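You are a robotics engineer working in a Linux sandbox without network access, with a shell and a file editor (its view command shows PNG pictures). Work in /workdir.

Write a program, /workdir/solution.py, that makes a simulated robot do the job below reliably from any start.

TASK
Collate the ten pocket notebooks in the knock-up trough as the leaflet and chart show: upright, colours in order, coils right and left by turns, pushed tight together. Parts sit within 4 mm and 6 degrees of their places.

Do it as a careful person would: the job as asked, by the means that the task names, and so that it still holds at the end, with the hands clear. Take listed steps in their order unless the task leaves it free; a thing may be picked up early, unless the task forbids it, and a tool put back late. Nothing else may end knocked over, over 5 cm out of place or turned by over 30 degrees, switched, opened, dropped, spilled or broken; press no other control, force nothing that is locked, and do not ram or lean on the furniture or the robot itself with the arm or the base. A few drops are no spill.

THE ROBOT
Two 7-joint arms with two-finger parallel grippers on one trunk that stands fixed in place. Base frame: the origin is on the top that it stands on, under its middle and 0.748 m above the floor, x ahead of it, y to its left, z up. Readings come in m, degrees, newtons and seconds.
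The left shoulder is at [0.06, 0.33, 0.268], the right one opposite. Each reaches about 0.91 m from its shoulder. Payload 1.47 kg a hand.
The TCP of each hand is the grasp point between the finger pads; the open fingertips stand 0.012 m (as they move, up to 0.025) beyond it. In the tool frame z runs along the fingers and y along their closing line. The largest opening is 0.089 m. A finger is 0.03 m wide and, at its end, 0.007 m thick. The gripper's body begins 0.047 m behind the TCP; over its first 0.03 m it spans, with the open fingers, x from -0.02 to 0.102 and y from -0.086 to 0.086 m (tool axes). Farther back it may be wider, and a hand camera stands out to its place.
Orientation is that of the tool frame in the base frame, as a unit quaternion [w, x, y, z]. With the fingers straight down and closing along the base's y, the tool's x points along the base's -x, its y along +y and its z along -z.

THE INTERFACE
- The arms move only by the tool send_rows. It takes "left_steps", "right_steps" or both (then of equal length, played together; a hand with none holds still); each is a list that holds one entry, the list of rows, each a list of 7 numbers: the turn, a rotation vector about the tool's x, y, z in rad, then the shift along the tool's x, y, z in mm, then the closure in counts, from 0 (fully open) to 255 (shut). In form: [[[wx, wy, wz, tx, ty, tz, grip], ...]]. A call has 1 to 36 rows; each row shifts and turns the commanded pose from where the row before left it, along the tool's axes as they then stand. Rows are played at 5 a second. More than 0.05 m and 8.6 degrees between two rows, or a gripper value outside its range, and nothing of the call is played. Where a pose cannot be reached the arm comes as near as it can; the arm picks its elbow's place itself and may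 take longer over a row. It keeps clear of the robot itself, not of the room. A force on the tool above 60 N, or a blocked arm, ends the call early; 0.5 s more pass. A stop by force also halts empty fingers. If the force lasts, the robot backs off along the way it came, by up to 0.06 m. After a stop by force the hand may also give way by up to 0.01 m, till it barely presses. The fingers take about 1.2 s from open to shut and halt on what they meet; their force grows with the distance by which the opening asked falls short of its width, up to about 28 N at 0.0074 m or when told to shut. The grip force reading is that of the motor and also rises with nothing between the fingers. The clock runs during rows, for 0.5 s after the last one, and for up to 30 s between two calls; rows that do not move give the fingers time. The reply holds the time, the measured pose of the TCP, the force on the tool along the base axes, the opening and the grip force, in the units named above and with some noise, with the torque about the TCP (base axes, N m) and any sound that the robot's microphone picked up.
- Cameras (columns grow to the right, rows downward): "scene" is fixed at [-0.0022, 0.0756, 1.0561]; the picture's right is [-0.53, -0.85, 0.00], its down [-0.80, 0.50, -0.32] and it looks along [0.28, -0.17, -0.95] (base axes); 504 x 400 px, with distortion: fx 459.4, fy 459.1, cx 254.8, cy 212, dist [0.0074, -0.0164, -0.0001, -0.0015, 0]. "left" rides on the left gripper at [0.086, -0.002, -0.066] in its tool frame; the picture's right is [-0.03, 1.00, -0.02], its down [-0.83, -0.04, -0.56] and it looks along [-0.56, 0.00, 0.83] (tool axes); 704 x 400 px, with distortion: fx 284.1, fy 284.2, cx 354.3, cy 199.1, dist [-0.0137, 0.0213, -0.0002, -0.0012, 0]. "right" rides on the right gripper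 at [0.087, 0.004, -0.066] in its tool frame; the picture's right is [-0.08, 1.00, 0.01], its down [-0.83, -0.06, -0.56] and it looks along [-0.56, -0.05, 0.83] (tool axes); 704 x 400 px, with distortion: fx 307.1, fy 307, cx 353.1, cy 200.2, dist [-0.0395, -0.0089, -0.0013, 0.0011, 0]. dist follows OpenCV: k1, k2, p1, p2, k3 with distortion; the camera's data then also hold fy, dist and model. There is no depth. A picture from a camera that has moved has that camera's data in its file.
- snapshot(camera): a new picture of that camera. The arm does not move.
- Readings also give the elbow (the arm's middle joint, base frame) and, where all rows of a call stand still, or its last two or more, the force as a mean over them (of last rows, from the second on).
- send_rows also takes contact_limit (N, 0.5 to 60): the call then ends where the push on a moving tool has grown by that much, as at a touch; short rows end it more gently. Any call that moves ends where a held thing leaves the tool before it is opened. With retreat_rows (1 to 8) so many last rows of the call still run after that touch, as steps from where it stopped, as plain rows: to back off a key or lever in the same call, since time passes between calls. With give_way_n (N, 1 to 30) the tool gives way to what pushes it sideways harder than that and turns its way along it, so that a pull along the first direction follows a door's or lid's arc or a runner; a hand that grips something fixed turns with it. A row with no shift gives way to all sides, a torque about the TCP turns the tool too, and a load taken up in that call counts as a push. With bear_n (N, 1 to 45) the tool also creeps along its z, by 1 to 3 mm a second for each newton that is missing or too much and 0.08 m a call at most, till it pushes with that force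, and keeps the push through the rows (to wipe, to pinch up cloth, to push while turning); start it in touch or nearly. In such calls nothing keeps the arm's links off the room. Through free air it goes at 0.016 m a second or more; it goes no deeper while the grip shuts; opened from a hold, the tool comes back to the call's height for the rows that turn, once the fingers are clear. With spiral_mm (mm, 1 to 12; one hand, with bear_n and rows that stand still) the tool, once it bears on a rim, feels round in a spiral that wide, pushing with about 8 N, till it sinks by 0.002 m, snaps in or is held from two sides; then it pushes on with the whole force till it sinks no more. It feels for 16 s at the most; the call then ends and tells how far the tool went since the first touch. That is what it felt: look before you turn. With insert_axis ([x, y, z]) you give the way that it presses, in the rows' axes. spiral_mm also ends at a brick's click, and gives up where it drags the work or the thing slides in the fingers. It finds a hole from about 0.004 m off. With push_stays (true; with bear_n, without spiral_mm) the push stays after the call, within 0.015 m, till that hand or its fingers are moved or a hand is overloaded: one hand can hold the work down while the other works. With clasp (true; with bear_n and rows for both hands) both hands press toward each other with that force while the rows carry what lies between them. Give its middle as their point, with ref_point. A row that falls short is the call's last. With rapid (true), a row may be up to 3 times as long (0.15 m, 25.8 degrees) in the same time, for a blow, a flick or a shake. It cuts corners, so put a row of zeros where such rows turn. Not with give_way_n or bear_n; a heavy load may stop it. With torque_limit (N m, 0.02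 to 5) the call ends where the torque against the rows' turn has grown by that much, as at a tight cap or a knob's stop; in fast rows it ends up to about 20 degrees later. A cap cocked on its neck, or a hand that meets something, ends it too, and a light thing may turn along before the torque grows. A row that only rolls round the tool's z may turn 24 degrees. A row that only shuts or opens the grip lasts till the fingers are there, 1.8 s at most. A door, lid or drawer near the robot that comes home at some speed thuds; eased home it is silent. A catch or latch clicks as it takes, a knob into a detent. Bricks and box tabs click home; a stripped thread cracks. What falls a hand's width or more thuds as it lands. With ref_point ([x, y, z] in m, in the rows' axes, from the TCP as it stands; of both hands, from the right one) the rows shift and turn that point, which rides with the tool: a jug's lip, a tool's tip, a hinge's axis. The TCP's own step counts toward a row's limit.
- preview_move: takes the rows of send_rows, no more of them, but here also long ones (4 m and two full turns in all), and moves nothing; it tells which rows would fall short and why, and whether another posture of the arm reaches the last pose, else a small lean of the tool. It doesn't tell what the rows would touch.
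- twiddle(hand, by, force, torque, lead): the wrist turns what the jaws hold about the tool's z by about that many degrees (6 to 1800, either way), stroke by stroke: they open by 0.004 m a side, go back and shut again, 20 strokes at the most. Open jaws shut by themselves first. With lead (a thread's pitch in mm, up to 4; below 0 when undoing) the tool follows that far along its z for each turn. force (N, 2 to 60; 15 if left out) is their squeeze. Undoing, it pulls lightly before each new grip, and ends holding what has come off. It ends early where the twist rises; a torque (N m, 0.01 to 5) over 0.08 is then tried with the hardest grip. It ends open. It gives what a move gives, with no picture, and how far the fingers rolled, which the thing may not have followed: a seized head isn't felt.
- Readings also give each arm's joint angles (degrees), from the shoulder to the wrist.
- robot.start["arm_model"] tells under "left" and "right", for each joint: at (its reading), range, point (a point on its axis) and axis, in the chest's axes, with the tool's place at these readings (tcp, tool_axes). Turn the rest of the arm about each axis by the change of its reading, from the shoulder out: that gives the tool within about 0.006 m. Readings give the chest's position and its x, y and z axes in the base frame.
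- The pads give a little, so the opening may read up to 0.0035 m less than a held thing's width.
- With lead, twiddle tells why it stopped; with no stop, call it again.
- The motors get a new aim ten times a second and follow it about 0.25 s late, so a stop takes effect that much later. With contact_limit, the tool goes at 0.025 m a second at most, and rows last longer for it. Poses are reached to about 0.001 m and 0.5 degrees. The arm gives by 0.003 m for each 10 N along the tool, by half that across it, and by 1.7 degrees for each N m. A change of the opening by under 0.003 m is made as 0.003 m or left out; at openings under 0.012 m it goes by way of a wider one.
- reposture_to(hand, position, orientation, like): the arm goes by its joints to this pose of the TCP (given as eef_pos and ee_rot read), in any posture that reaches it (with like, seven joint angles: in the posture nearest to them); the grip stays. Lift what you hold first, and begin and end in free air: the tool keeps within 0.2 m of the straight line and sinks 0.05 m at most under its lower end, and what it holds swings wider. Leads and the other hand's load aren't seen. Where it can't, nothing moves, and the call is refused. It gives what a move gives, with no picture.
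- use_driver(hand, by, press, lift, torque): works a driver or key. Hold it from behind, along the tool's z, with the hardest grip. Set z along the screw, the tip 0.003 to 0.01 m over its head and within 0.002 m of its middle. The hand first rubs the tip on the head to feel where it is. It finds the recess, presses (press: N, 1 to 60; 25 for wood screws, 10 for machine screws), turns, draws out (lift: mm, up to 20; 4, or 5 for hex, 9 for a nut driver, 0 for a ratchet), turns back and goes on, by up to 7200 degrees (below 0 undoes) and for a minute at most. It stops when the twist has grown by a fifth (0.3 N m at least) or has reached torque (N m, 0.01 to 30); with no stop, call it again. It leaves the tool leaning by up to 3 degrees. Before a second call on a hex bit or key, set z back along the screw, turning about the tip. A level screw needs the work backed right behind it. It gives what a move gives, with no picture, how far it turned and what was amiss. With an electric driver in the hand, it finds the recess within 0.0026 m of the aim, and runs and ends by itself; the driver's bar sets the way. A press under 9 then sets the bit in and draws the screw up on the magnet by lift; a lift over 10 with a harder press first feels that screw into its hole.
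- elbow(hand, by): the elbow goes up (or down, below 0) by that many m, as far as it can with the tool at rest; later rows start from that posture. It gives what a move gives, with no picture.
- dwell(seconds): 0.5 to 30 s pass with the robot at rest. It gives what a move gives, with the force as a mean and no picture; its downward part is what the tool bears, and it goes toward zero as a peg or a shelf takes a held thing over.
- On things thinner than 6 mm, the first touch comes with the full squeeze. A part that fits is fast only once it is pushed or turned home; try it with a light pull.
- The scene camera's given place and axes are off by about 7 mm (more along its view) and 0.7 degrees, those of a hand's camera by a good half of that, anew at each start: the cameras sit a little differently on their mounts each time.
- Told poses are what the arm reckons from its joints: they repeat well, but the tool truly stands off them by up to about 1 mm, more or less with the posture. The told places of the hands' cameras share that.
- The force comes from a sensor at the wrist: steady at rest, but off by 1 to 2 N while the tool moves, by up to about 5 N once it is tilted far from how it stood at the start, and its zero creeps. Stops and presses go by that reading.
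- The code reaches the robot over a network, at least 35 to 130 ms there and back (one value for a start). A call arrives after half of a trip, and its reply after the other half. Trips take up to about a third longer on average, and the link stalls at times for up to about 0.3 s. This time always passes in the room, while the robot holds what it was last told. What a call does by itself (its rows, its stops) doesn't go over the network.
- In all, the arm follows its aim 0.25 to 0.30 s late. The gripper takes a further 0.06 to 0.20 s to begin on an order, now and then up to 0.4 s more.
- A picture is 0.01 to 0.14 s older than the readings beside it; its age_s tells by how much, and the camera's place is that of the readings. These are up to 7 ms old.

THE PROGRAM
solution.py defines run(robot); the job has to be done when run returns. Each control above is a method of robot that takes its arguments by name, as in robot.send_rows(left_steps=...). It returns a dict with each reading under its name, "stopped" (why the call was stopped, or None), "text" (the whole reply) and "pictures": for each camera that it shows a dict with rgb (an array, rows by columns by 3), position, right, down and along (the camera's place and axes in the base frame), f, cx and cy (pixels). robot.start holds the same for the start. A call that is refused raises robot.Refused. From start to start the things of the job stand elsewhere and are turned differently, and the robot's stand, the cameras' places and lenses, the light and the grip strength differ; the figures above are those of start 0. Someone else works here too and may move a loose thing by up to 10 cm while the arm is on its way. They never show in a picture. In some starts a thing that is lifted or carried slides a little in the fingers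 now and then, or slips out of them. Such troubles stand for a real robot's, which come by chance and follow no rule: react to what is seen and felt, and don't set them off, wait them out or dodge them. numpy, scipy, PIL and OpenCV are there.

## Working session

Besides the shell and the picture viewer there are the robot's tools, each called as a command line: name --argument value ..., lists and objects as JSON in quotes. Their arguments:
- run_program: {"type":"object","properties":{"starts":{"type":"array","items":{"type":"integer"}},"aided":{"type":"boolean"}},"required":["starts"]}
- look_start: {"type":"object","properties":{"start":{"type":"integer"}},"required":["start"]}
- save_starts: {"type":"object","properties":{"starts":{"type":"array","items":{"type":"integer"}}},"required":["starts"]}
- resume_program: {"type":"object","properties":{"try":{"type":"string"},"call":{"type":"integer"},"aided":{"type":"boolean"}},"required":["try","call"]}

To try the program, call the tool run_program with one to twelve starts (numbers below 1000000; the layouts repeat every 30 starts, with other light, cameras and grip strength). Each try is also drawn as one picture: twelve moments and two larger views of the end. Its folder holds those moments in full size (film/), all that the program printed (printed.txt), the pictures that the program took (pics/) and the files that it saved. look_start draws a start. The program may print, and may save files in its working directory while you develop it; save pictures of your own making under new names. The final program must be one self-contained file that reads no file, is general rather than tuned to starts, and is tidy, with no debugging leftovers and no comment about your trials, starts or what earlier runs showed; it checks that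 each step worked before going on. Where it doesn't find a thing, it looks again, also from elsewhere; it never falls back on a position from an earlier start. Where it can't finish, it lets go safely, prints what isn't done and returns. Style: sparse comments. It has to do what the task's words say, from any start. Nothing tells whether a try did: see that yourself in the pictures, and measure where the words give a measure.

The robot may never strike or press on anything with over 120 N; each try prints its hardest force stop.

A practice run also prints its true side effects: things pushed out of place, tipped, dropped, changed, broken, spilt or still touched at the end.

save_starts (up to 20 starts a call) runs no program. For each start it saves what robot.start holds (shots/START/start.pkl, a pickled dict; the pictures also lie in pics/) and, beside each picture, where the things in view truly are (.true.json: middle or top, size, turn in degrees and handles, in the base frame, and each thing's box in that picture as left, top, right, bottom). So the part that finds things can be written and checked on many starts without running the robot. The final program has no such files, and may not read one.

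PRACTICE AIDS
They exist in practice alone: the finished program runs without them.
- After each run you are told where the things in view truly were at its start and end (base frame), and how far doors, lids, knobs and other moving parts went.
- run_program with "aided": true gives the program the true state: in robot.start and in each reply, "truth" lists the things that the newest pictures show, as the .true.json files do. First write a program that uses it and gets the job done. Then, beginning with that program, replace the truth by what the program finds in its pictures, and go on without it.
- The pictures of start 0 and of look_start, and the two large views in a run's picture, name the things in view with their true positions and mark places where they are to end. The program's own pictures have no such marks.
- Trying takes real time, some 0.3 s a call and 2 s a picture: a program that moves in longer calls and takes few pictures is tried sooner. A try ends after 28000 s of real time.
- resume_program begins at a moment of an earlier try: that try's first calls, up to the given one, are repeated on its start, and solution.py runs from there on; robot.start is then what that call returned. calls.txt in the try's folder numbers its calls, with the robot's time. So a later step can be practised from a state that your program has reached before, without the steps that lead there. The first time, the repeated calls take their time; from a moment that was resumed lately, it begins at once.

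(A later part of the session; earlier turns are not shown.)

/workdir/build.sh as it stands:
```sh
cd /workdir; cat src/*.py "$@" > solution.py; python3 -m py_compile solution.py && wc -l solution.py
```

```bash
cd /workdir && cat src/c_vision.py src/d_read.py src/e_search.py
```

```text
# ---------------------------------------------------------------- pictures

Edges = collections.namedtuple("Edges", "owner spots across offset weight border")


def hue_and_saturation(rgb):
    rgb = np.asarray(rgb, np.float32)
    hsv = cv2.cvtColor(rgb.reshape(-1, 1, 3), cv2.COLOR_RGB2HSV).reshape(rgb.shape)
    return hsv[..., 0], hsv[..., 1] * hsv[..., 2] / (hsv[..., 2] + 8)


def hue_gap(a, b):
    return np.abs((a - b + 180) % 360 - 180)


def sample(image, pixels):
    flat = np.asarray(pixels, np.float32).reshape(-1, 2)
    padded = np.vstack([flat, np.zeros((1024 - len(flat) % 1024, 2), np.float32)])
    values = cv2.remap(image, padded.reshape(-1, 1024, 2), None, cv2.INTER_LINEAR,
                       borderMode=cv2.BORDER_REPLICATE)
    return values.reshape(len(padded), -1)[:len(flat)].reshape(pixels.shape[:-1] + image.shape[2:])


def camera_pose(data):
    axes = np.array([data["right"], data["down"], data["along"]]).T
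    return frame(data["position"], Rotation.from_matrix(axes).as_matrix())


def white_of(data):
    """The colour cast: the usual colour of the palest pixels."""
    rgb = cv2.blur(np.asarray(data["rgb"], np.float32), (5, 5))[::4, ::4].reshape(-1, 3)
    rgb = rgb[rgb.min(1) >= np.percentile(rgb.min(1), 60)]
    return np.median(rgb / rgb.mean(1, keepdims=True), 0)


class Picture:
    """A hand camera's picture, freed of distortion; `free` is where no finger is in it."""

    def __init__(self, data, tool, opening, mount_error, white):
        self.told = camera_pose(data)
        self.pose = self.told @ mount_error
        self.focal = np.array([data["f"], data.get("fy", data["f"])])
        self.centre = np.array([data["cx"], data["cy"]])
        rgb = np.asarray(data["rgb"], np.float32)
        self.size = np.array(rgb.shape[1::-1])
        k = np.array([[self.focal[0], 0, self.centre[0]], [0, self.focal[1], self.centre[1]], [0, 0, 1]])
        maps = cv2.initUndistortRectifyMap(k, np.array(data.get("dist", [0] * 5), float), None, k,
                                           rgb.shape[1::-1], cv2.CV_32FC1)
        rgb = np.clip(cv2.remap(rgb, *maps, cv2.INTER_CUBIC, borderMode=cv2.BORDER_REPLICATE), 0, 255)
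        self.rgb = rgb / np.float32(white)
        self.brightness = np.percentile(self.rgb[::4, ::4].min(2), 80)
        self.hue, self.saturation = hue_and_saturation(cv2.GaussianBlur(self.rgb, (0, 0), 0.7))
        self.tone = cv2.GaussianBlur(np.log(self.rgb + 0.3 * self.rgb.mean()), (0, 0), 0.6)
        free = cv2.remap(np.ones(rgb.shape[:2], np.uint8), *maps, cv2.INTER_NEAREST)
        for box in finger_boxes(tool, opening):
            cv2.fillConvexPoly(free, cv2.convexHull(self.project(box.skin(1)).astype(np.int32)), 0)
        self.free = cv2.erode(free, np.ones((9, 9), np.uint8), borderValue=0).astype(np.float32)

    @property
    def eye(self):
        return self.pose[:3, 3]

    def project(self, points, pose=None):
        pose = self.pose if pose is None else pose
        p = (points - pose[:3, 3]) @ pose[:3, :3]
        return p[..., :2] / np.maximum(p[..., 2:], 0.005) * self.focal + self.centre

    def rays(self, pixels):
        flat = (pixels - self.centre) / self.focal
        return unit(flat @ self.pose[:3, :2].T + self.pose[:3, 2])

    def sees(self, points, boxes, grow=-0.0004):
        seen = sample(self.free, self.project(points)) > 0.5
        for box in boxes:
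            seen[seen] = box.hit(self.eye, points[seen] - self.eye, grow) > 1
        return seen

    def cast(self, pixels, boxes):
        """For each pixel: the distance to the nearest box, its index and whether it is coloured there."""
        rays = self.rays(pixels)
        depths = np.array([box.hit(self.eye, rays) for box in boxes])
        depth, index = np.minimum(depths.min(0), 9), depths.argmin(0)
        coloured = np.zeros(len(pixels))
        for i, box in enumerate(boxes):
            mine = (index == i) & (depth < 9)
            if box.kind == WOOD:
                coloured[mine] = 1
            elif box.kind == COVER:
                spots = box.local(self.eye + rays[mine] * depth[mine, None])
                coloured[mine] = np.abs(spots[:, 0]) > box.half[0] - 1e-6
        return depth, index, coloured

    def find_edges(self, targets, boxes, reach):
        """Look up to `reach` pixels across the targets' visible edges for where they show.

        A wide search takes only borders of coloured against grey, the right way round.
        """
        edges = [box.edges(0.007) for box in targets]
        owner = np.repeat(np.arange(len(targets)), [len(spots) for spots, _ in edges])
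        spots, directions = map(np.vstack, zip(*edges))
        seen = self.sees(on_boxes(targets, owner, spots), boxes)
        owner, spots, directions = owner[seen], spots[seen], directions[seen]
        at = self.project(on_boxes(targets, owner, spots))
        along = unit(self.project(on_boxes(targets, owner, spots + 0.01 * directions)) - at)
        across = along[:, ::-1] * [1, -1]
        contrast = self.cast(at + 0.7 * across, boxes)[2] - self.cast(at - 0.7 * across, boxes)[2]
        offsets = np.arange(-reach - 1.5, reach + 1.6, 0.5)
        line = at[:, None] + offsets[:, None] * across[:, None]

        def slopes(image):
            profile = np.mean([sample(image, line + d * along[:, None]) for d in (-2, 0, 2)], 0)
            return profile[:, 4:] - profile[:, :-4]

        slope = np.maximum(1.5 * contrast[:, None] * slopes(np.minimum(self.saturation, 0.6)), 0)
        if reach <= 3:
            slope = norm(slopes(self.tone), axis=2) * np.where(contrast[:, None], np.minimum(slope / 0.05, 1), 0.6)
        before, middle, after, offsets = slope[:, :-2], slope[:, 1:-1], slope[:, 2:], offsets[3:-3]
        peaks = middle * (middle >= before) * (middle > after)
        best = np.arange(len(at)), np.argmax(peaks * np.exp(-(offsets / reach) ** 2), 1)
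        bend = np.minimum(before[best] - 2 * middle[best] + after[best], -1e-6)
        offset = offsets[best[1]] + 0.25 * (before[best] - after[best]) / bend * (peaks[best] > 0)
        weight = np.clip((peaks[best] - 0.04) / 0.12, 0, 1)
        return Edges(owner, spots, across, offset, weight, contrast != 0)


def fit(pictures, model, others, start, spread, reaches):
    """Fit x so that the boxes of `model(x)` lie on the pictures' edges.

    `model` gives the boxes and the cameras' poses; `spread` is how far x is apt to lie from zero.
    Also gives the share of the coloured borders that then show where they should.
    """
    x = np.array(start, float)
    for reach in reaches:
        targets, cameras = model(x)
        for picture, camera in zip(pictures, cameras):
            picture.pose = camera
        found = [picture.find_edges(targets, targets + others, reach) for picture in pictures]
        edges = Edges(*map(np.concatenate, zip(*found)))

        def places(x):
            boxes, cameras = model(x)
            return np.sum(edges.across * np.vstack([p.project(on_boxes(boxes, e.owner, e.spots), camera)
                                                    for p, e, camera in zip(pictures, found, cameras)]), 1)

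        slopes = (np.array([places(x + d) for d in np.eye(len(x)) * 1e-6]) - places(x)) / 1e-6
        stiffness, change = np.diag(1 / np.square(spread)), np.zeros(len(x))
        for _ in range(8):
            trust = edges.weight / ((reach / 3) ** 2 + (edges.offset - change @ slopes) ** 2)
            change = np.linalg.solve(slopes * trust @ slopes.T + stiffness,
                                     slopes * trust @ edges.offset - stiffness @ x)
        x += change
    shown = (edges.weight > 0.3) & (np.abs(edges.offset) < 1.5)
    return x, shown[edges.border].sum() / max(edges.border.sum(), 12)


# ---------------------------------------------------------------- finding the bench

def resized(points, factor):
    """Points in the bench's frame, once racks and trough have grown about their own middles."""
    anchors = np.clip(np.round(points[:, 1:2] / RACK_Y), -1, 1) * RACK_Y * Y
    return anchors + factor * (points - anchors)


def guess_bench(picture):
    """Lay the model's coloured parts on the picture's, on ever finer grids."""
    colour = np.clip(picture.saturation * 8 - 2.4, -1, 1) * picture.free
    pixels = lattice(*[np.arange(4, n, 7.0) for n in picture.size])
    ahead = picture.rays(picture.centre)
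    bench = Bench(frame(picture.eye - 0.75 * ahead * picture.eye[2] / ahead[2]), 1.0)
    bench = Bench(frame(bench.pose[:3, 3] * (1, 1, 0)), 1.0)
    for step, count, factors in ((0.02, 10, [1]), (0.008, 6, (0.95, 1, 1.05)), (0.003, 4, (0.97, 1, 1.03))):
        books = [bench.pages(bench.slot(i)) for i in range(10)]
        depth, _, coloured = picture.cast(pixels, bench.fixtures + books + bench.room)
        points = apply(inv(bench.pose), picture.eye + depth[:, None] * picture.rays(pixels))
        near = np.all(np.abs(points) < (0.145, 0.33, 0.15), axis=1)
        blurred = cv2.GaussianBlur(colour, (0, 0), 250 * step)
        ticks = np.arange(-count, count + 1) * step
        shifts = lattice(ticks, ticks, [0])
        guesses = []
        for yaw, factor in itertools.product(ticks * 250, factors):
            pose = bench.pose @ turn(Z, yaw)
            spots = picture.project(shifts[:, None] + apply(pose, resized(points[near], factor)))
            scores = sample(blurred, spots) @ (2 * coloured[near] - 1)
            guesses.append((scores.max(), frame(shifts[scores.argmax()]) @ pose, bench.scale * factor))
        bench = Bench(*max(guesses, key=lambda g: g[0])[1:])
    return bench


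def fit_bench(pictures, guess, reaches):
    """Fit the bench's pose and scale, the error of the camera's mount and each notebook's lean."""
    def bench_at(x):
        return Bench(guess.pose @ nudge([*x[:3], 0, 0, x[3]]), guess.scale + x[4])

    def model(x):
        bench = bench_at(x)
        books = [bench.pages(bench.slot(i, lean)) for i, lean in enumerate(x[11:])]
        return bench.fixtures + books, [picture.told @ nudge(x[5:11]) for picture in pictures]

    spread = [0.05, 0.05, 0.004, 0.1, 0.05] + [0.002] * 6 + [1] * 10
    x, support = fit(pictures, model, guess.room, np.zeros(21), spread, reaches)
    return bench_at(x), nudge(x[5:11]), x[11:], support


def fit_camera(picture, bench, boxes):
    """Correct the picture's pose by the fixtures in it, since the arm's own error changes with its posture."""
    def model(x):
        return bench.fixtures, [pose @ nudge(x)]

    pose, others = picture.pose, [box for box in boxes if box.kind != WOOD]
    if picture.sees(np.vstack([box.skin(1) for box in bench.fixtures]), boxes).sum() > 12:
        x, support = fit([picture], model, others, np.zeros(6), [0.0005] * 3 + [0.002] * 3, (6, 4, 3, 2))
        picture.pose = pose @ nudge(x) if support > 0.6 else pose


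def fit_notebook(pictures, bench, pose, others, reaches):
    def model(x):
        return [bench.pages(pose @ nudge(x))], [picture.pose for picture in pictures]

    x, support = fit(pictures, model, others, np.zeros(6), [0.002] * 3 + [0.04] * 3, reaches)
    return pose @ nudge(x), support


# ---------------------------------------------------------------- chart and covers

Entry = collections.namedtuple("Entry", "hues coil_side")


def read_chart(picture, bench):
    """The chart's entries in order, or None; `hues` are those of a cover's upper and lower part."""
    grid = lattice([0], np.arange(0.36, 0, -0.001), np.arange(0, -0.46, -0.001))[:, [0, 2, 1]]
    pixels = picture.project(apply(bench.boards, grid)).reshape(360, 460, 2)
    flat = sample(picture.rgb, pixels)
    vivid = (sample(picture.saturation * picture.free, pixels) > 0.33).astype(np.uint8)
    stats = cv2.connectedComponentsWithStats(cv2.morphologyEx(vivid, cv2.MORPH_OPEN, np.ones((21, 21))))[2]
    patches = sorted([(x, y, w, h) for x, y, w, h, area in stats[1:]
                      if 25 < w < 65 and 40 < h < 95 and area > 0.7 * w * h], key=lambda p: p[1])
    if len(patches) != 10:
        return None
    entries = []
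    for x, y, w, h in sorted(patches[:5]) + sorted(patches[5:]):
        patch = flat[y + 4:y + h - 4, x + 6:x + w - 6]
        hues = hue_and_saturation([patch[:h // 3].mean((0, 1)), patch[-h // 7:].mean((0, 1))])[0]
        beside_arrows = flat[np.r_[y:y + h // 3, y + h - h // 3:y + h]]
        left, right = beside_arrows[:, max(x - 4, 0):x].mean(), beside_arrows[:, x + w:x + w + 4].mean()
        entries.append(Entry(hues, 1 if left < right else -1))
    by_turns = all(a.coil_side != b.coil_side for a, b in zip(entries, entries[1:]))
    return entries if by_turns else None


def surface_colour(pictures, bench, pose, spots, normal, boxes):
    """The mean colour at a notebook's spots (mm), and how squarely and fully they were seen."""
    points = apply(pose, spots * bench.mm)
    total, weight = np.zeros(3), 1e-6
    for picture in pictures:
        square = np.maximum(unit(picture.eye - points) @ pose[:3, :3] @ normal, 0)
        weights = square ** 3 * picture.sees(points, boxes, 0.001) / len(points)
        total += weights @ sample(picture.rgb, picture.project(points)) * 200 / picture.brightness
        weight += weights.sum()
    return total / weight, weight


def hue_mismatch(pictures, bench, pose, boxes, entries):
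    """How far the cover that faces the robot is from each entry's hue; a back has the tones swapped."""
    back = int(pose[:3, 0] @ bench.pose[:3, 0] < 0)
    spots = lattice([8 * back - 4], np.linspace(-30, 26, 8), (52, 55, 58))
    colour, _ = surface_colour(pictures, bench, pose, spots, (2 * back - 1) * X, boxes)
    return hue_gap(hue_and_saturation(colour)[0], np.array([entry.hues[back] for entry in entries]))


def coil_evidence(pictures, bench, pose, boxes):
    """Above zero if the long edges look as this pose says: the coil dark, the pages white."""
    evidence = 0
    for y in (38.5, -39.5):
        spots = lattice((-1, 1), [y], np.linspace(-50, 50, 41))
        colour, seen = surface_colour(pictures, bench, pose, spots, np.sign(y) * Y, boxes)
        evidence += np.sign(y) * min(seen / 0.05, 1) * np.clip(1 - colour.mean() / 125, -0.5, 0.5)
    return evidence


# ---------------------------------------------------------------- a notebook astray

Match = collections.namedtuple("Match", "worth pose support score")


def palette(hues, grey):
    """How a surface's pixels spread over 90 hues by 10 saturations, if a share of them is grey."""
    hue, saturation = lattice(np.arange(2, 360, 4), np.arange(0.05, 1, 0.1)).T
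    vivid = np.exp(-0.5 * (hue_gap(hue[:, None], np.array(hues)).min(1) / (16 - 9 * saturation)) ** 2)
    if hues is WOOD_HUES:
        vivid *= np.exp(-0.5 * ((saturation - 0.55) / 0.15) ** 2)
    else:
        vivid *= np.clip(saturation - 0.2, 0, 0.6)
    dull = np.exp(-saturation / 0.07)
    return (1 - grey) * vivid / vivid.sum() + grey * dull / dull.sum() + 0.0003


class Search:
    """Looks for one notebook by its hues, in pictures of a scene that is otherwise known."""

    def __init__(self, pictures, bench, hues, boxes):
        self.pictures, self.bench, self.boxes = pictures, bench, boxes
        self.maps = [self.weigh(picture, palette(hues, 0.2)) for picture in pictures]
        self.spots = lattice([0], np.linspace(-35, 32, 8), np.linspace(-57, 57, 12)) * bench.mm

    def weigh(self, picture, cover):
        """Per second pixel: the log odds of the cover against what should show there, and its distance."""
        bins = (picture.hue // 4 % 90 * 10 + picture.saturation * 10)[::2, ::2].astype(int)
        depth, index, _ = picture.cast(2.0 * lattice(*map(range, bins.shape))[:, ::-1], self.boxes)
        usual = np.zeros(bins.shape)
        for i in np.unique(index):
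            box = self.boxes[i]
            grey = {WOOD: 0.1, COVER: 0.3, "boards": 0.6}.get(box.kind, 1)
            near = cv2.dilate(np.uint8(index == i).reshape(bins.shape), np.ones((3, 3)))
            usual = np.maximum(usual, near * palette(box.hues if box.kind == COVER else WOOD_HUES, grey)[bins])
            if box.kind == "boards":  # what is printed on them must not pass for a notebook
                depth[index == i] -= 0.05
        odds = np.clip(np.log(cover[bins] / usual), -2, 2) * picture.free[::2, ::2]
        return np.float32(odds), np.float32(depth.reshape(bins.shape))

    def at(self, view, points):
        picture, (odds, depth) = self.pictures[view], self.maps[view]
        pixels = picture.project(points) / 2
        return sample(odds, pixels) * (norm(points - picture.eye, axis=-1) < sample(depth, pixels) + 0.004)

    def score(self, poses):
        """The evidence on each pose's covers; little from flat angles, where they glare."""
        total = np.zeros(len(poses))
        flat = self.spots @ poses[:, :3, :3].transpose(0, 2, 1) + poses[:, None, :3, 3]
        for view, picture in enumerate(self.pictures):
            sight = picture.eye - poses[:, :3, 3]
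            square = np.sum(unit(sight) * poses[:, :3, 0], 1)
            points = flat + np.sign(square)[:, None, None] * poses[:, None, :3, 0] * self.bench.thick / 2
            odds = np.maximum(self.at(view, points), -4 * square[:, None] ** 2).mean(1)
            total += odds * np.abs(square) * (0.3 / np.maximum(norm(sight, axis=1), 0.2)) ** 2
        return total

    def best_pose(self):
        """Breed poses from the likeliest middles about the bench."""
        middles = apply(self.bench.pose, lattice(np.arange(-0.4, 0.25, 0.01), np.arange(-0.55, 0.55, 0.01),
                                                 np.arange(-0.004, 0.15, 0.012)))
        random, count = np.random.default_rng(len(self.pictures)), 1500
        votes = sum(np.maximum(self.at(view, middles), -0.5) for view in range(len(self.pictures)))
        poses = np.tile(np.eye(4), (3 * count, 1, 1))
        poses[:, :3, 3] = random.choice(middles[np.argsort(-votes)[:150]], len(poses))
        poses[:, :3, :3] = Rotation.from_quat(random.normal(size=(len(poses), 4))).as_matrix()
        for spread, kept in zip(np.geomspace(0.012, 0.001, 24), np.geomspace(300, 20, 24).astype(int)):
            best = poses[np.argsort(-self.score(poses))[:kept]]
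            steps = random.normal(size=(count, 6)) * spread * random.uniform(0.2, 1.2, (count, 1))
            steps[::10, 3] = random.uniform(-0.1, 0.1, count // 10)
            changes = np.tile(np.eye(4), (count, 1, 1))
            changes[:, :3, 3], changes[:, :3, :3] = steps[:, :3], Rotation.from_rotvec(18 * steps[:, 3:]).as_matrix()
            poses = np.vstack([best, random.choice(best, count) @ changes])
        return best[0]

    def fitted(self, pose, reach):
        pose, support = fit_notebook(self.pictures, self.bench, pose, self.boxes, (reach, 5, 4, 3, 2, 2))
        score = self.score(pose[None])[0]
        return Match(score * support ** 2, pose, support, score)

    def find(self, expected):
        """The notebook's likeliest pose, and whether the pictures really show it there."""
        def better(*matches):
            return max(matches, key=lambda match: match.worth * (1.05 if match is matches[0] else 1))

        best = self.fitted(expected, 5)
        if best.support < 0.9 or best.score < 0.03:
            best = better(best, self.fitted(self.best_pose(), 8))
            for axis in (Z, Y):
                best = better(best, *[self.fitted(best.pose @ frame(shift * axis), 7)
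                                      for shift in (-0.02, -0.01, 0.01, 0.02)])
        middle = frame(-1.6 * self.bench.mm * Y)
        ways = [best.pose @ middle @ turn(axis, 180) @ inv(middle) for axis in (0 * X, X, Y, Z)]
        log("find", len(self.pictures), round(best.support, 2), round(best.score, 2), np.array([self.marks(w) for w in ways]))
        pose = max(ways, key=lambda way: self.marks(way) + 0.4 * (norm(difference(expected, way)[1]) < 0.5))
        return pose, best.support > 0.65 and best.score > 0.03

    def marks(self, pose):
        """How well the title on the front, the label on the back and the coil bear this pose out."""
        total = coil_evidence(self.pictures, self.bench, pose, self.boxes)
        for picture in self.pictures:
            square = unit(picture.eye - pose[:3, 3]) @ pose[:3, 0]
            spots = lattice([4 * np.sign(square)], np.arange(-14, 13), (20, 56, 33, 37, 41, 46, 47.5, 49))
            points = apply(pose, spots * self.bench.mm)
            seen = picture.sees(points, self.boxes, 0.001).reshape(-1, 8).all(1)
            if seen.mean() > 0.5:
                rgb = sample(picture.rgb, picture.project(points)).reshape(-1, 8, 3)[seen].mean(0)
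                plain, *bands = map(np.mean, np.split(rgb.min(1) / rgb.max(1), (2, 5)))
                label, title = np.clip((bands - plain) / (1.1 - plain) / (0.35, 0.1), 0, 1)
                total += square ** 2 * (5 * label - 2.5 if square > 0 else 2 * min(title, 1 - label) - 1)
        return total
```

```bash
cd /workdir && ls runs/035_start146 runs/035_start146/film && cat runs/035_start146/printed.txt && cat runs/035_start149/printed.txt && ls dev && cat dev/harness.py dev/drops.py dev/fake.py dev/mkresume.py
```

```text
runs/035_start146:
calls.txt
film
film.png
pics
printed.txt
solution.py

runs/035_start146/film:
00_0s.png
01_27s.png
02_66s.png
03_91s.png
04_119s.png
05_163s.png
06_248s.png
07_309s.png
08_386s.png
09_495s.png
10_731s.png
11_842s.png
Looking again: a notebook slipped out of the fingers
Not done: the next notebook cannot be grasped; 5 of 10 notebooks are in the pack.
Looking again: a notebook slipped out of the fingers
Not done: the next notebook cannot be grasped; 4 of 10 notebooks are in the pack.
aided1.py
base0.py
base1.py
drops.py
ed.py
fake.py
fits.pkl
flat.py
geo.py
h_photo.py
harness.py
kin.py
lib.py
lowers.py
mkresume.py
placed.py
shape.py
shape2.py
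shape3.py
shape4.py
sheet.py
show.sh
src_020
strays.py
sum.py
t1.py
t10.py
t11.py
t12.py
t13.py
t2.py
t20.py
t21.py
t22.py
t23.py
t24.py
t25.py
t26.py
t27.py
t28.py
t3.py
t3b.py
t4.py
t5.py
t6.py
t7.py
t8.py
t9.py
v1.py
v2.py
v3.py
v4.py
verify.py


# ======== dev harness
import pickle, time, traceback
np.set_printoptions(suppress=True, precision=1, linewidth=220)
LOG = open('log.txt', 'w')
import builtins
def log(*a): builtins.print(*a, file=LOG, flush=True)
def print(x):
    log("PRINT", x[:140])
    if not x.startswith("Looking"): builtins.print(x)
JOB = []
def state(j):
    return dict(camera=j.right.camera, lcamera=j.left.camera, opening=j.right.opening, E=j.mount_error, white=j.white,
                bench=j.bench and (j.bench.pose, j.bench.scale), books=[(b.pose, b.hues, b.sure) for b in j.books], slots=[b.slot for b in j.books], pack=[j.books.index(b) for b in j.pack],
                chart=j.chart and [tuple(e) for e in j.chart], joints=(j.right.joints, j.left.joints),
                held=[(a.book and j.books.index(a.book), a.grasp, a.asked, a.opening) for a in (j.right, j.left)])
class Proxy:
    def __init__(s, r):
        s.r = r; s.start = r.start; s.Refused = r.Refused; s.n = 0; s.k = 0; s.truth = None
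        pickle.dump(dict(r.start), open('start.pkl', 'wb'))
    def __getattr__(s, name):
        def call(**k):
            s.k += 1
            try: r = getattr(s.r, name)(**k)
            except s.Refused as e:
                log(s.k, name, k.get('hand'), np.round(k.get('like', 0)), 'REFUSED', str(e)[:150]); raise
            h = k.get('hand') or ('left' if 'left_steps' in k else 'right')
            if name == 'snapshot':
                s.truth = r.get('truth')
                pickle.dump(dict(state(JOB[0]), data=r['pictures']['right'], truth=s.truth), open(f's{s.n}.pkl', 'wb')); log(s.k, 'snap', s.n); s.n += 1
            elif name == 'preview_move':
                if 'every row' not in r['text']: log(s.k, 'preview', r['text'][:200])
            else:
                j = JOB[0]; p = np.array(r[h + '_eef_pos']); p = apply(inv(j.bench.pose), p) if j.bench else p
                log(s.k, name[:6], h[0], r['time'], (p * 1000).round(), np.round(r[h + '_joint angles']), 'F', r[h + '_ft_force'], 'o', r[h + '_opening'], (r['stopped'] or '')[25:75])
            return r
        return call
_init = Job.__init__
def init(s, r): _init(s, r); JOB.append(s)
Job.__init__ = init
def traced(name):
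    f = getattr(Job, name)
    def g(s, *a, **k):
        log('>', name, s.robot.k, a[0].side if a and isinstance(a[0], Arm) else '', (round(a[2].cost, 1), round(a[2].width, 3)) if name == 'grip' else ''); t = time.process_time()
        if name != 'grip': pickle.dump(state(s), open(f'k{s.robot.k}.pkl', 'wb'))
        r = f(s, *a, **k)
        if name == 'locate':
            b = a[0]; P = inv(s.bench.pose) @ b.pose; T = [t for t in s.robot.truth or [] if t['name'] == 'pocket notebook']
            tr = min(T, key=lambda t: norm(t['centre'] - b.pose[:3, 3])) if T else None
            log('< LOC', (P[:3, 3] * 1000).round(), 'n', P[:3, 0], 'head', P[:3, 2], 'err', tr and ((b.pose[:3, 3] - tr['centre']) * 1000, tr.get('tilt'), round(np.degrees(np.arccos(P[2, 2])))))
        elif time.process_time() - t > 8 or r is False: log('<', name, r, 'cpu', round(time.process_time() - t))
        return r
    setattr(Job, name, g)
for _n in ('locate', 'pick', 'grip', 'insert', 'hand_over', 'lay_down', 'push_tight', 'slide'):
    if hasattr(Job, _n): traced(_n)
_run = run
def run(robot):
    t = time.process_time()
    _run(Proxy(robot))
    log('cpu', time.process_time() - t)

# ======== dev: forced drops
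P_DROP = 0.25
_get = Proxy.__getattr__
def dropping(s, name):
    call = _get(s, name)
    if name != 'reposture_to': return call
    def f(**k):
        j = JOB[0]; arm = getattr(j, k['hand'])
        if 'rng' not in s.__dict__: s.rng = np.random.default_rng(int(s.start['pictures']['scene']['rgb'].sum()) + SEED); s.done = set()
        if arm.book and id(arm.book) not in s.done:
            s.done.add(id(arm.book))
            if s.rng.random() < P_DROP:
                u = s.rng.uniform(-0.03, 1); q0, q1 = arm.joints, np.array(k['like'])
                q = q0 + (q1 - q0) * max(u, 0); T = arm.chain(q)[2]
                if u > 0 and not arm.swing(T, q): return call(**k)
                T2 = arm.chain(q0 + (q1 - q0) * np.clip(u + 28 / np.abs(q1 - q0).max(), 0, 1))[2] if u > 0 else frame(u * 0.6 * Z) @ arm.tool
                arm.asked = 0.0227; rows = arm.rows([T2], 0.04); arm.asked = SHUT
                for r in rows[:1 if u > 0 else -1]: r[6] = 255
                r = dict(_get(s, 'send_rows')(**{arm.side + '_steps': [rows + [[0] * 6 + [190], [0] * 6 + [255]]]}))
                r['stopped'] = 'the held thing left the tool'; log('DROP', round(u, 2), j.books.index(arm.book)); return r
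        return call(**k)
    return f
Proxy.__getattr__ = dropping
SEED = 7
import lib
from lib import *
import kin,time
LOGS=[]
lib.log=lambda *a:LOGS.append(a)
HUES=dict(P=(333,336),R=(355,356),G=(135,135),B=(208,205),U=(320,285),O=(50,32))
class Fake:
    class Refused(Exception): pass
    def __init__(s,n):
        s.start=pickle.load(open(f'shots/{n}/start.pkl','rb')); s.st=dict(s.start); s.A={h:Arm(s,h) for h in ('left','right')}; s.t=0; s.swings=[]; s.width=0.008
    def put(s,h,T,q,stopped=None):
        x=Rotation.from_matrix(T[:3,:3]).as_quat(); s.st.update({h+'_eef_pos':T[:3,3],h+'_ee_rot':[x[3],*x[:3]],h+'_joint angles':q,'stopped':stopped}); return dict(s.st)
    def reposture_to(s,hand,position,orientation,like):
        q0=np.array(s.st[hand+'_joint angles']); s.t+=np.abs(like-q0).max()/48+.7; s.swings.append((hand,q0,np.array(like)))
        return s.put(hand,frame(position,Rotation.from_quat([*orientation[1:],orientation[0]]).as_matrix()),like)
    def preview_move(s,**k): return {'text':'every row is in reach'}
    def dwell(s,**k): return dict(s.st,stopped=None)
    def send_rows(s,left_steps=None,right_steps=None,**k):
        h='left' if left_steps else 'right'; T=tool_of(s.st,h); q=s.st[h+'_joint angles']
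        for r in (left_steps or right_steps)[0]:
            T=T@nudge([*np.array(r[3:6])/1000,*r[:3]]); s.t+=.2
        q=s.A[h].solve(T,q); assert q is not None,'rows out of reach'
        s.st[h+'_opening']=s.width if r[6]==255 else float(np.interp(r[6],(0,100,150,190,220,255),(OPEN,.054,.0369,.0227,.012,0)))
        return s.put(h,T,q)
def fake_job(n):
    r=Fake(n); j=Job(r); C,s=kin.cell(n); j.snapshot=lambda:None
    g=j.grip
    def grip(arm,book,grasp,way): r.width=grasp.width; LOGS.append(('grip',arm.side,round(grasp.cost,1))); return g(arm,book,grasp,way)
    j.grip=grip
    j.park(j.left); e,a=OVERVIEWS[0]; T=facing(e,np.subtract(a,e),X)@inv(j.right.camera); j.right.swing(T,next(j.right.postures(T)))
    j.bench=Bench(C,s); j.grasps=grasps_for(j.bench)
    j.books=[Notebook(j.bench.slot(i,1.6),np.array(HUES[c],float)) for i,c in enumerate('BOPRGUGRPB')]
    j.chart=[Entry(np.array(HUES[c],float),1 if i%2 else -1) for i,c in enumerate('PRGBUGRPOB')]
    return r,j
def restore(run,k):
    d=pickle.load(open(f'runs/{run}/k{k}.pkl','rb')); r=Fake.__new__(Fake)
    r.start=pickle.load(open(f'runs/{run}/start.pkl','rb')); r.st=dict(r.start); r.A={h:Arm(r,h) for h in ('left','right')}; r.t=0; r.swings=[]; r.width=.008
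    j=Job(r); j.snapshot=lambda:None; j.bench=Bench(*d['bench']); j.grasps=grasps_for(j.bench); j.chart=[Entry(*e) for e in d['chart']]
    for (P,h,s),S in zip(d['books'],d['slots']): b=Notebook(S,h); b.pose=P; b.sure=s; j.books.append(b)
    j.pack=[j.books[i] for i in d['pack']]
    for a,q,(i,g,asked,o) in zip((j.right,j.left),d['joints'],d['held']):
        r.st[a.side+'_opening']=o; a.read(r.put(a.side,a.chain(q)[2],q)); a.book=None if i is None else j.books[i]; a.grasp=g; a.asked=asked
    g=j.grip
    def grip(arm,book,grasp,way): r.width=grasp.width; LOGS.append(('grip',arm.side,round(grasp.cost,1))); return g(arm,book,grasp,way)
    j.grip=grip
    return j
def last_k(run): return max(int(re.search(r'k(\d+)',os.path.basename(f))[1]) for f in glob.glob(f'runs/{run}/k*.pkl'))
import sys,pickle,base64,zlib,os
S=[]
for a in sys.argv[1:]:
    run,k=a.split(':'); st=pickle.load(open(f'runs/{run}/start.pkl','rb')); st.pop('truth',0)
    for p in st['pictures'].values(): p['rgb']=None
    S.append((st,pickle.load(open(f'runs/{run}/k{k}.pkl','rb')),int(k)))
open('/tmp/res.py','w').write('''
import base64, zlib
STATES = pickle.loads(zlib.decompress(base64.b64decode(%r)))
def run(robot):
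    now = robot.start
    st, d, k = min(STATES, key=lambda s: norm(s[1]['joints'][0] - now['right_joint angles']))
    p = Proxy(robot); p.start = st; p.k = k; j = Job(p); pickle.dump(st, open('start.pkl', 'wb'))
    j.bench = Bench(*d['bench']); j.grasps = grasps_for(j.bench); j.chart = [Entry(*e) for e in d['chart']]; j.mount_error, j.white = d['E'], d['white']
    for (P, h, s), S in zip(d['books'], d['slots']):
        b = Notebook(S, h); b.pose = P; b.sure = s; j.books.append(b)
    j.pack = [j.books[i] for i in d['pack']]
    for a, (i, g, asked, o) in zip((j.right, j.left), d['held']):
        a.read(now); a.book = None if i is None else j.books[i]; a.grasp = g; a.asked = asked
    n = len(j.pack); step = j.step; j.step = lambda: len(j.pack) > n or step()
    try: j.collate(); print('ok')
    except Stuck as e: print('Stuck ' + str(e))
'''%base64.b64encode(zlib.compress(pickle.dumps(S))))
os.system('sh build.sh dev/harness.py /tmp/res.py')
```

```bash
cd /workdir && cat dev/sum.py dev/strays.py dev/t5.py; grep -n "left the tool" runs/03[2-5]*/calls.txt | cut -c1-260 | head -50
```

```text
import sys,glob,re
for f in sorted(glob.glob(f'runs/{sys.argv[1]}*/log.txt')):
    o=''
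    for l in open(f):
        if l.startswith('DROP'): o+=f' D@{k}:'
        elif re.match(r'\d+ ',l):
            k=l.split()[0]
            if 'held thing left' in l: o+=f'(slip@{k})'
            if 'passed its' in l or 'blocked' in l: o+=f'(BUMP@{k})'
        elif l.startswith('drag'): o+='d' if 'True' in l else 'p'
        elif l.startswith('> grip'): o+='W' if re.search(r'0\.0[78]\d?\)\)',l) else 'g'
        elif l.startswith('> hand'): o+='H'
        elif l.startswith('< hand_over False'): o+='!'
        elif l.startswith('> lay'): o+=f'L@{k}'
        elif l.startswith('placed'): o+=f'[{l.split()[1]}]'
        elif l.startswith('push'): o+='T'
        elif 'not be taken' in l: o+=f'(miss@{k})'
        elif l.startswith('PRINT Not') or l.startswith('PRINT Stuck'): o+=f' STUCK@{k}'
        elif l.startswith('cpu'): o+=' cpu'+l.split()[1].split('.')[0]
    print(f.split('/')[1],o[:420])
from lib import *
ims=[]
for run in sys.argv[1:]:
    run,*which=run.split(':'); L=open(f'runs/{run}/log.txt').read().split('\n'); out=[]
    for i,l in enumerate(L):
        if l.startswith('> locate'): snaps=[]
        if re.match(r'\d+ snap',l) and 'snaps' in dir(): snaps.append(int(l.split()[2])); k=int(l.split()[0])
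        if l.startswith('located') and len(snaps)>1: out.append((snaps[-3:],int(l.split()[1]),k))
    for n,(sn,bi,k) in enumerate(out):
        if which and str(n) not in which and str(n-len(out)) not in which: continue
        f=f'runs/{run}/k{k}.pkl'
        for s in sn[:2]:
            p=snap(run,s); P=pickle.load(open(f,'rb'))['books'][bi][0] if os.path.exists(f) else p.d['books'][bi][0]
            im=draw(p,[p.bench.pages(P)],sc=1); q=p.project(apply(P,np.array([(0,0,.062),(0,.04,0)]))).astype(int)
            cv2.putText(im,'H',tuple(q[0]),0,.6,(0,255,255),2); cv2.putText(im,'C',tuple(q[1]),0,.6,(0,255,255),2)
            im=np.ascontiguousarray(im[50:350,200:500]); cv2.putText(im,f'{run[9:]}:{n} k{k}',(3,15),0,.5,(255,255,255),2); ims.append(im)
mont(ims,4 if len(ims)<=12 else 6,'v/a.png')
from fake import *
from multiprocessing import Pool
class S:
    def __init__(s,*a): pass
    def find(s,p): return p,True
lib.Search=S
def one(n):
    LOGS.clear(); t=time.time(); r,j=fake_job(n)
    v=[len(j.look(*x)) for x in SURVEY+SURROUNDS]+[len(j.look(CHART_EYES[0],(0.27,-0.225,0.215),[Z]))]
    pt=j.push_tight; j.push_tight=lambda:pt() or True; ho=j.hand_over; j.hand_over=lambda a:(LOGS.append(('grip','H',0)),ho(a))[1]
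    sw=r.reposture_to; hi=[]; lo=[1,1]; bad=[]
    def rp(hand,position,**k):
        a=getattr(j,hand)
        if a.book: hi.append(position[2])
        for q in np.linspace(a.joints,k['like'],20):
            p,ax,T=a.chain(q); s=p[0]; y=ax[1]*ax[0,2]; u=unit(p[2]-s)
            bx=[Box('r',facing(c,d-c,X+Y/99),(0,0),(0,0),(0,norm(d-c)),.055) for c,d in ((s-.01*y,s+.07*y),(s+.07*y,s+.07*y+.12*u),(s+.12*u,p[2]))]
            lo[0]=min(lo[0],j.hand_room(T,a.opening,bx))
            if j.hand_room(T,a.opening,bx)<0 and not bad: bad.append((hand,a.joints.round(),np.round(k['like'])))
            if a.book: lo[1]=min(lo[1],j.load_room(T@inv(a.grasp),bx))
        return sw(hand,position,**k)
    r.reposture_to=rp
    try: j.collate(); j.withdraw(); e=''
    except (Stuck,AssertionError) as x: e=str(x)+str(len(j.pack))
    return f"{n} {''.join(map(str,v))} {' '.join(l[1][0]+str(l[2]).rstrip('0.') for l in LOGS if l[0]=='grip')} {[l[1] for l in LOGS if l[0]=='push']} {len(hi)} {max(hi):.2f} {round(r.t)} room {lo[0]*1000:.0f} {lo[1]*1000:.0f} cpu {round(time.time()-t)} {e} {bad or ''}"
with Pool(2) as p:
    for x in p.imap(one,[int(a) for a in sys.argv[1:]] or range(30)): print(x)
```

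View /workdir/runs/035_start146/film.png

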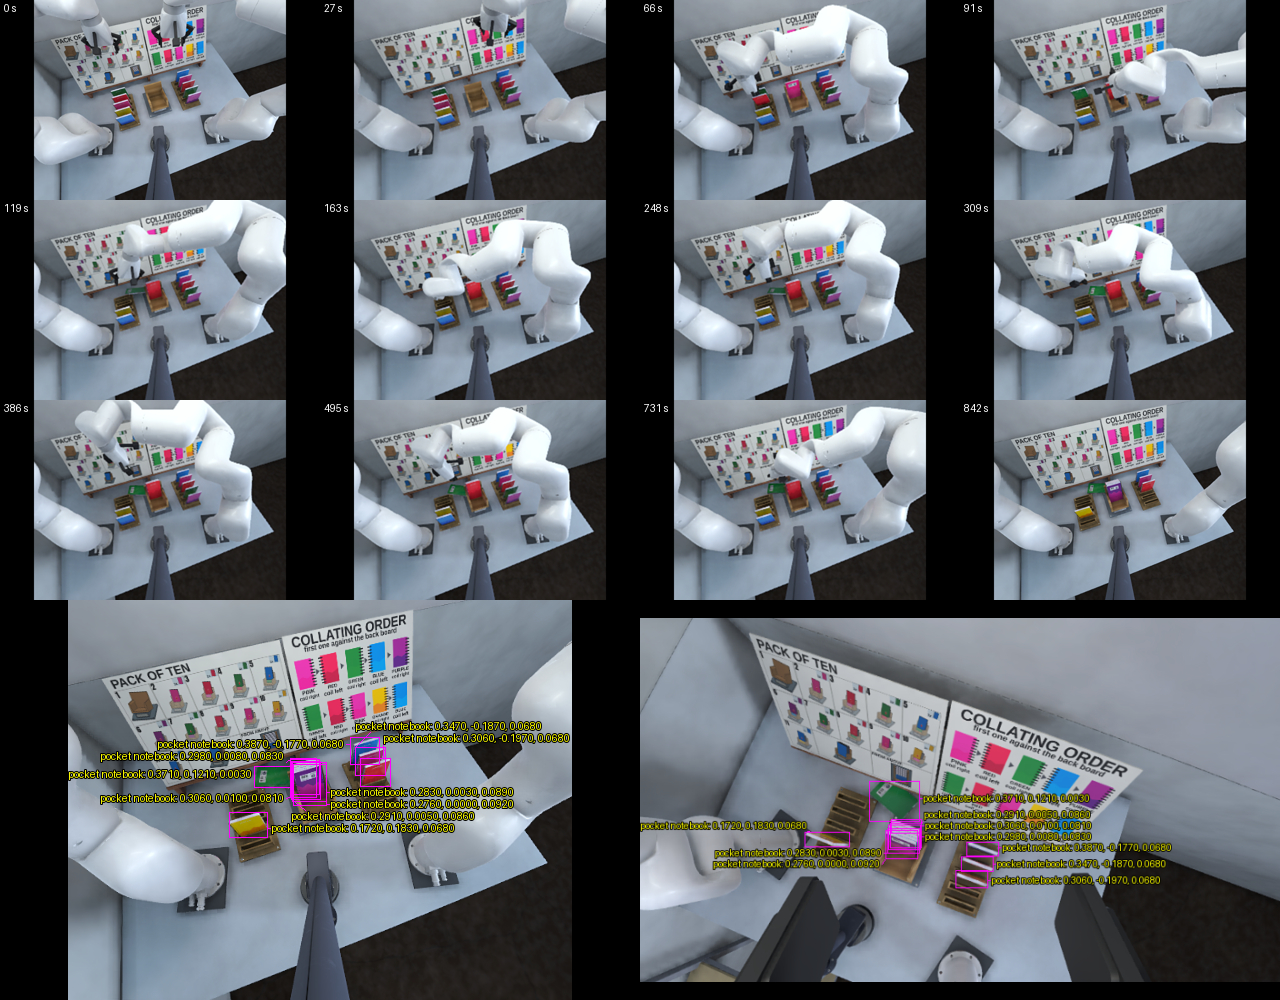

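View /workdir/runs/035_start149/film.png

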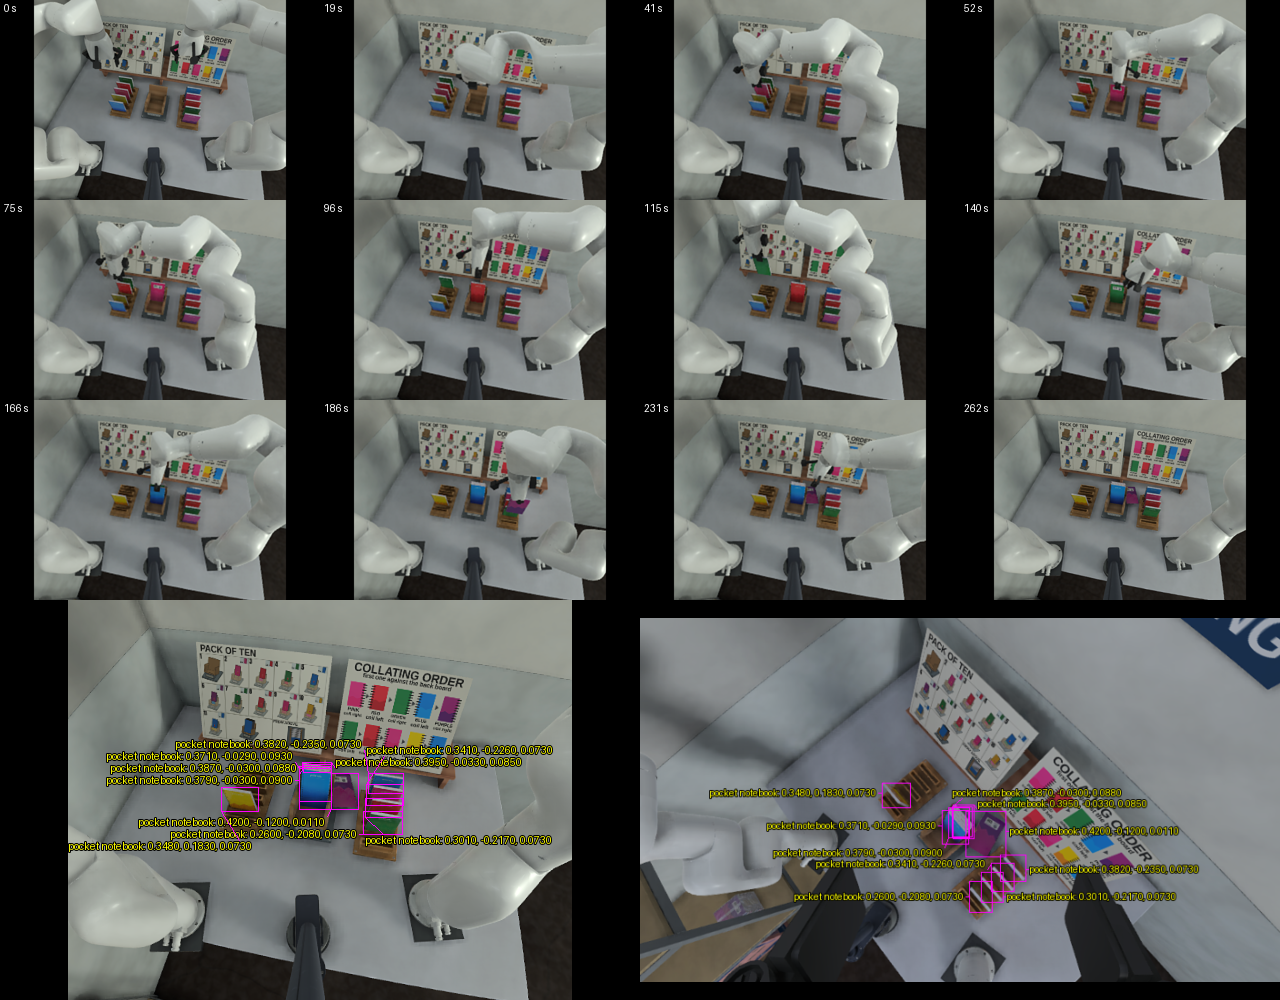

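```bash
cd /workdir && head -c 1500 runs/035_start149/calls.txt; echo; wc -l runs/035_start149/calls.txt; tail -60 runs/035_start149/calls.txt | cut -c1-200
```

```text
1 0.8 s send_rows
2 4.5 s reposture_to
3 6.9 s reposture_to
4 7.0 s snapshot
5 10.4 s reposture_to
6 10.6 s snapshot
7 13.2 s reposture_to
8 13.3 s snapshot
9 15.1 s reposture_to
10 15.2 s snapshot
11 18.6 s reposture_to
12 18.7 s snapshot
13 20.9 s reposture_to
14 21.0 s snapshot
15 28.7 s reposture_to
16 28.9 s snapshot
17 31.2 s send_rows
18 33.7 s reposture_to
19 33.8 s preview_move
20 34.6 s send_rows
21 37.2 s send_rows
22 38.6 s send_rows
23 41.3 s send_rows
24 42.6 s send_rows
25 46.6 s reposture_to
26 46.7 s preview_move
27 47.8 s send_rows
28 51.8 s send_rows
29 53.1 s send_rows
30 54.1 s send_rows
31 56.0 s send_rows
32 57.2 s send_rows
33 66.7 s reposture_to
34 68.6 s send_rows
35 68.7 s snapshot
36 71.0 s send_rows
37 74.7 s reposture_to
38 74.8 s preview_move
39 75.6 s send_rows
40 78.1 s send_rows
41 79.6 s send_rows
42 82.3 s send_rows
43 83.7 s send_rows
44 85.5 s reposture_to
45 85.6 s preview_move
46 86.7 s send_rows
47 90.7 s send_rows
48 92.0 s send_rows
49 93.6 s send_rows
50 95.4 s send_rows
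51 96.5 s send_rows
52 98.3 s reposture_to
53 100.2 s send_rows
54 100.3 s snapshot
55 102.6 s send_rows
56 104.9 s reposture_to
57 105.0 s preview_move
58 105.8 s send_rows
59 108.3 s send_rows
60 109.8 s send_rows
61 112.5 s send_rows
62 114.5 s send_rows
63 119.5 s reposture_to
64 119.6 s preview_move
65 120.6 s send_rows
66 124.7 s send_rows
67 126.0 s send_rows
68 127.6 s send_rows
69 129.4 s send_rows
70 130.5 s send_rows
71 139.8 s reposture_to
72 141.7 s sen
127 runs/035_start149/calls.txt
68 127.6 s send_rows
69 129.4 s send_rows
70 130.5 s send_rows
71 139.8 s reposture_to
72 141.7 s send_rows
73 141.8 s snapshot
74 144.1 s send_rows
75 147.9 s reposture_to
76 148.0 s preview_move
77 148.9 s send_rows
78 151.3 s send_rows
79 152.8 s send_rows
80 155.5 s send_rows
81 156.9 s send_rows
82 158.4 s reposture_to
83 158.5 s preview_move
84 159.8 s send_rows
85 163.8 s send_rows
86 165.0 s send_rows
87 166.3 s send_rows
88 168.2 s send_rows
89 169.2 s send_rows
90 171.1 s reposture_to
91 172.9 s send_rows
92 173.1 s snapshot
93 175.2 s send_rows
94 176.7 s reposture_to
95 176.8 s preview_move
96 177.7 s send_rows
97 180.2 s send_rows
98 181.6 s send_rows
99 184.2 s send_rows
100 185.5 s send_rows
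101 188.5 s reposture_to
102 196.0 s reposture_to
103 198.1 s send_rows
104 198.2 s snapshot
105 199.9 s reposture_to
106 200.1 s snapshot
107 203.9 s reposture_to
108 204.0 s snapshot
109 209.2 s reposture_to
110 209.3 s snapshot
111 211.9 s reposture_to
112 212.0 s snapshot
113 213.8 s reposture_to
114 214.0 s snapshot
115 217.3 s reposture_to
116 217.4 s snapshot
117 219.6 s reposture_to
118 219.7 s snapshot
119 231.0 s reposture_to
120 231.1 s snapshot
121 236.0 s reposture_to
122 237.3 s reposture_to
123 237.5 s snapshot
124 241.3 s reposture_to
125 243.4 s reposture_to
126 243.6 s snapshot
127 262.1 s reposture_to
```

```bash
cd /workdir && nproc && for r in 033_start57 034_start12 034_start8 035_start140 035_start146 035_start164; do ls -l --time-style=full-iso runs/$r/solution.py runs/$r/film.png | awk '{print $7,$9}'; done; cat dev/lib.py; cat dev/ed.py; sh build.sh dev/harness.py
```

```text
2
00:00:00.000000000 runs/033_start57/film.png
15:23:22.181262357 runs/033_start57/solution.py
00:00:00.000000000 runs/034_start12/film.png
15:32:58.321844995 runs/034_start12/solution.py
00:00:00.000000000 runs/034_start8/film.png
15:32:59.106737636 runs/034_start8/solution.py
00:00:00.000000000 runs/035_start140/film.png
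15:53:16.339107498 runs/035_start140/solution.py
00:00:00.000000000 runs/035_start146/film.png
15:53:15.744126572 runs/035_start146/solution.py
00:00:00.000000000 runs/035_start164/film.png
15:53:58.325643909 runs/035_start164/solution.py
import sys,pickle,glob,re,os
os.environ['OMP_NUM_THREADS']=os.environ['OPENBLAS_NUM_THREADS']='1'
sys.path.insert(0,'/workdir'); from mont import mont
for f in sorted(glob.glob('/workdir/src/*.py')): exec(compile(open(f).read(),f,'exec'))
np.set_printoptions(suppress=True,precision=1,linewidth=200)
def tool_of(d,h):
    q=d[h+'_ee_rot']; return frame(d[h+'_eef_pos'],Rotation.from_quat([*q[1:],q[0]]).as_matrix())
def loadpic(f,E=np.eye(4),opening=0.0887):
    d=pickle.load(open(f,'rb')); h=list(d['pictures'])[0]
    st=pickle.load(open('/workdir/shots/%s/start.pkl'%re.search(r'start(\d+)',f)[1],'rb'))
    tool=camera_pose(d['pictures'][h])@inv(camera_pose(st['pictures'][h]))@tool_of(st,h)
    w=white_of(pickle.load(open(os.path.dirname(f)+f'/{h}0.pkl','rb'))['pictures'][h])
    p=Picture(d['pictures'][h],tool,opening,E,w); p.truth=d.get('truth'); p.tool=tool; return p
def draw(p,boxes,occl=None,sc=2,col=(0,255,0),im=None):
    if im is None:
        im=cv2.resize(np.clip(p.rgb[...,::-1]*(0.6+0.4*p.free[...,None]),0,255).astype(np.uint8),None,fx=sc,fy=sc,interpolation=cv2.INTER_CUBIC)
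    for b in boxes:
        pts=apply(b.pose,b.edges(0.003)[0]*b.half); pts=pts[p.sees(pts,occl or boxes)]
        for q in (p.project(pts)+.5)*sc-.5: cv2.circle(im,tuple(np.round(q).astype(int)),0 if sc<2 else 1,col,-1)
    return im
RUNS=['007_start%d'%i for i in (0,1,2,3,4,5,6,7,8,9,10,14)]+['006_start12','006_start25','005_start13','005_start11']
def snap(run,n,E=None):
    d=pickle.load(open(f'/workdir/runs/{run}/s{n}.pkl','rb'))
    p=Picture(d['data'],camera_pose(d['data'])@inv(d['camera']),d['opening'],d['E'] if E is None else E,white_of(d['data']) if d['white'] is None else d['white']); p.d=d
    p.bench=d['bench'] and Bench(*d['bench']); p.truth=[t for t in d['truth'] or [] if t['name']=='pocket notebook']; return p
log=lambda *a:None
def sub(f,*pairs):
    import glob
    f=glob.glob('/workdir/src/'+f+'_*.py')[0] if len(f)==1 else f
    s=open(f).read()
    for a,b in zip(pairs[::2],pairs[1::2]):
        if isinstance(a,tuple):
            i=s.index(a[0]); j=s.index(a[1],i+1) if a[1] else len(s); s=s[:i]+b+s[j:]
        else:
            assert a in s,(f,a); s=s.replace(a,b)
    open(f,'w').write(s)
1486 solution.py
```

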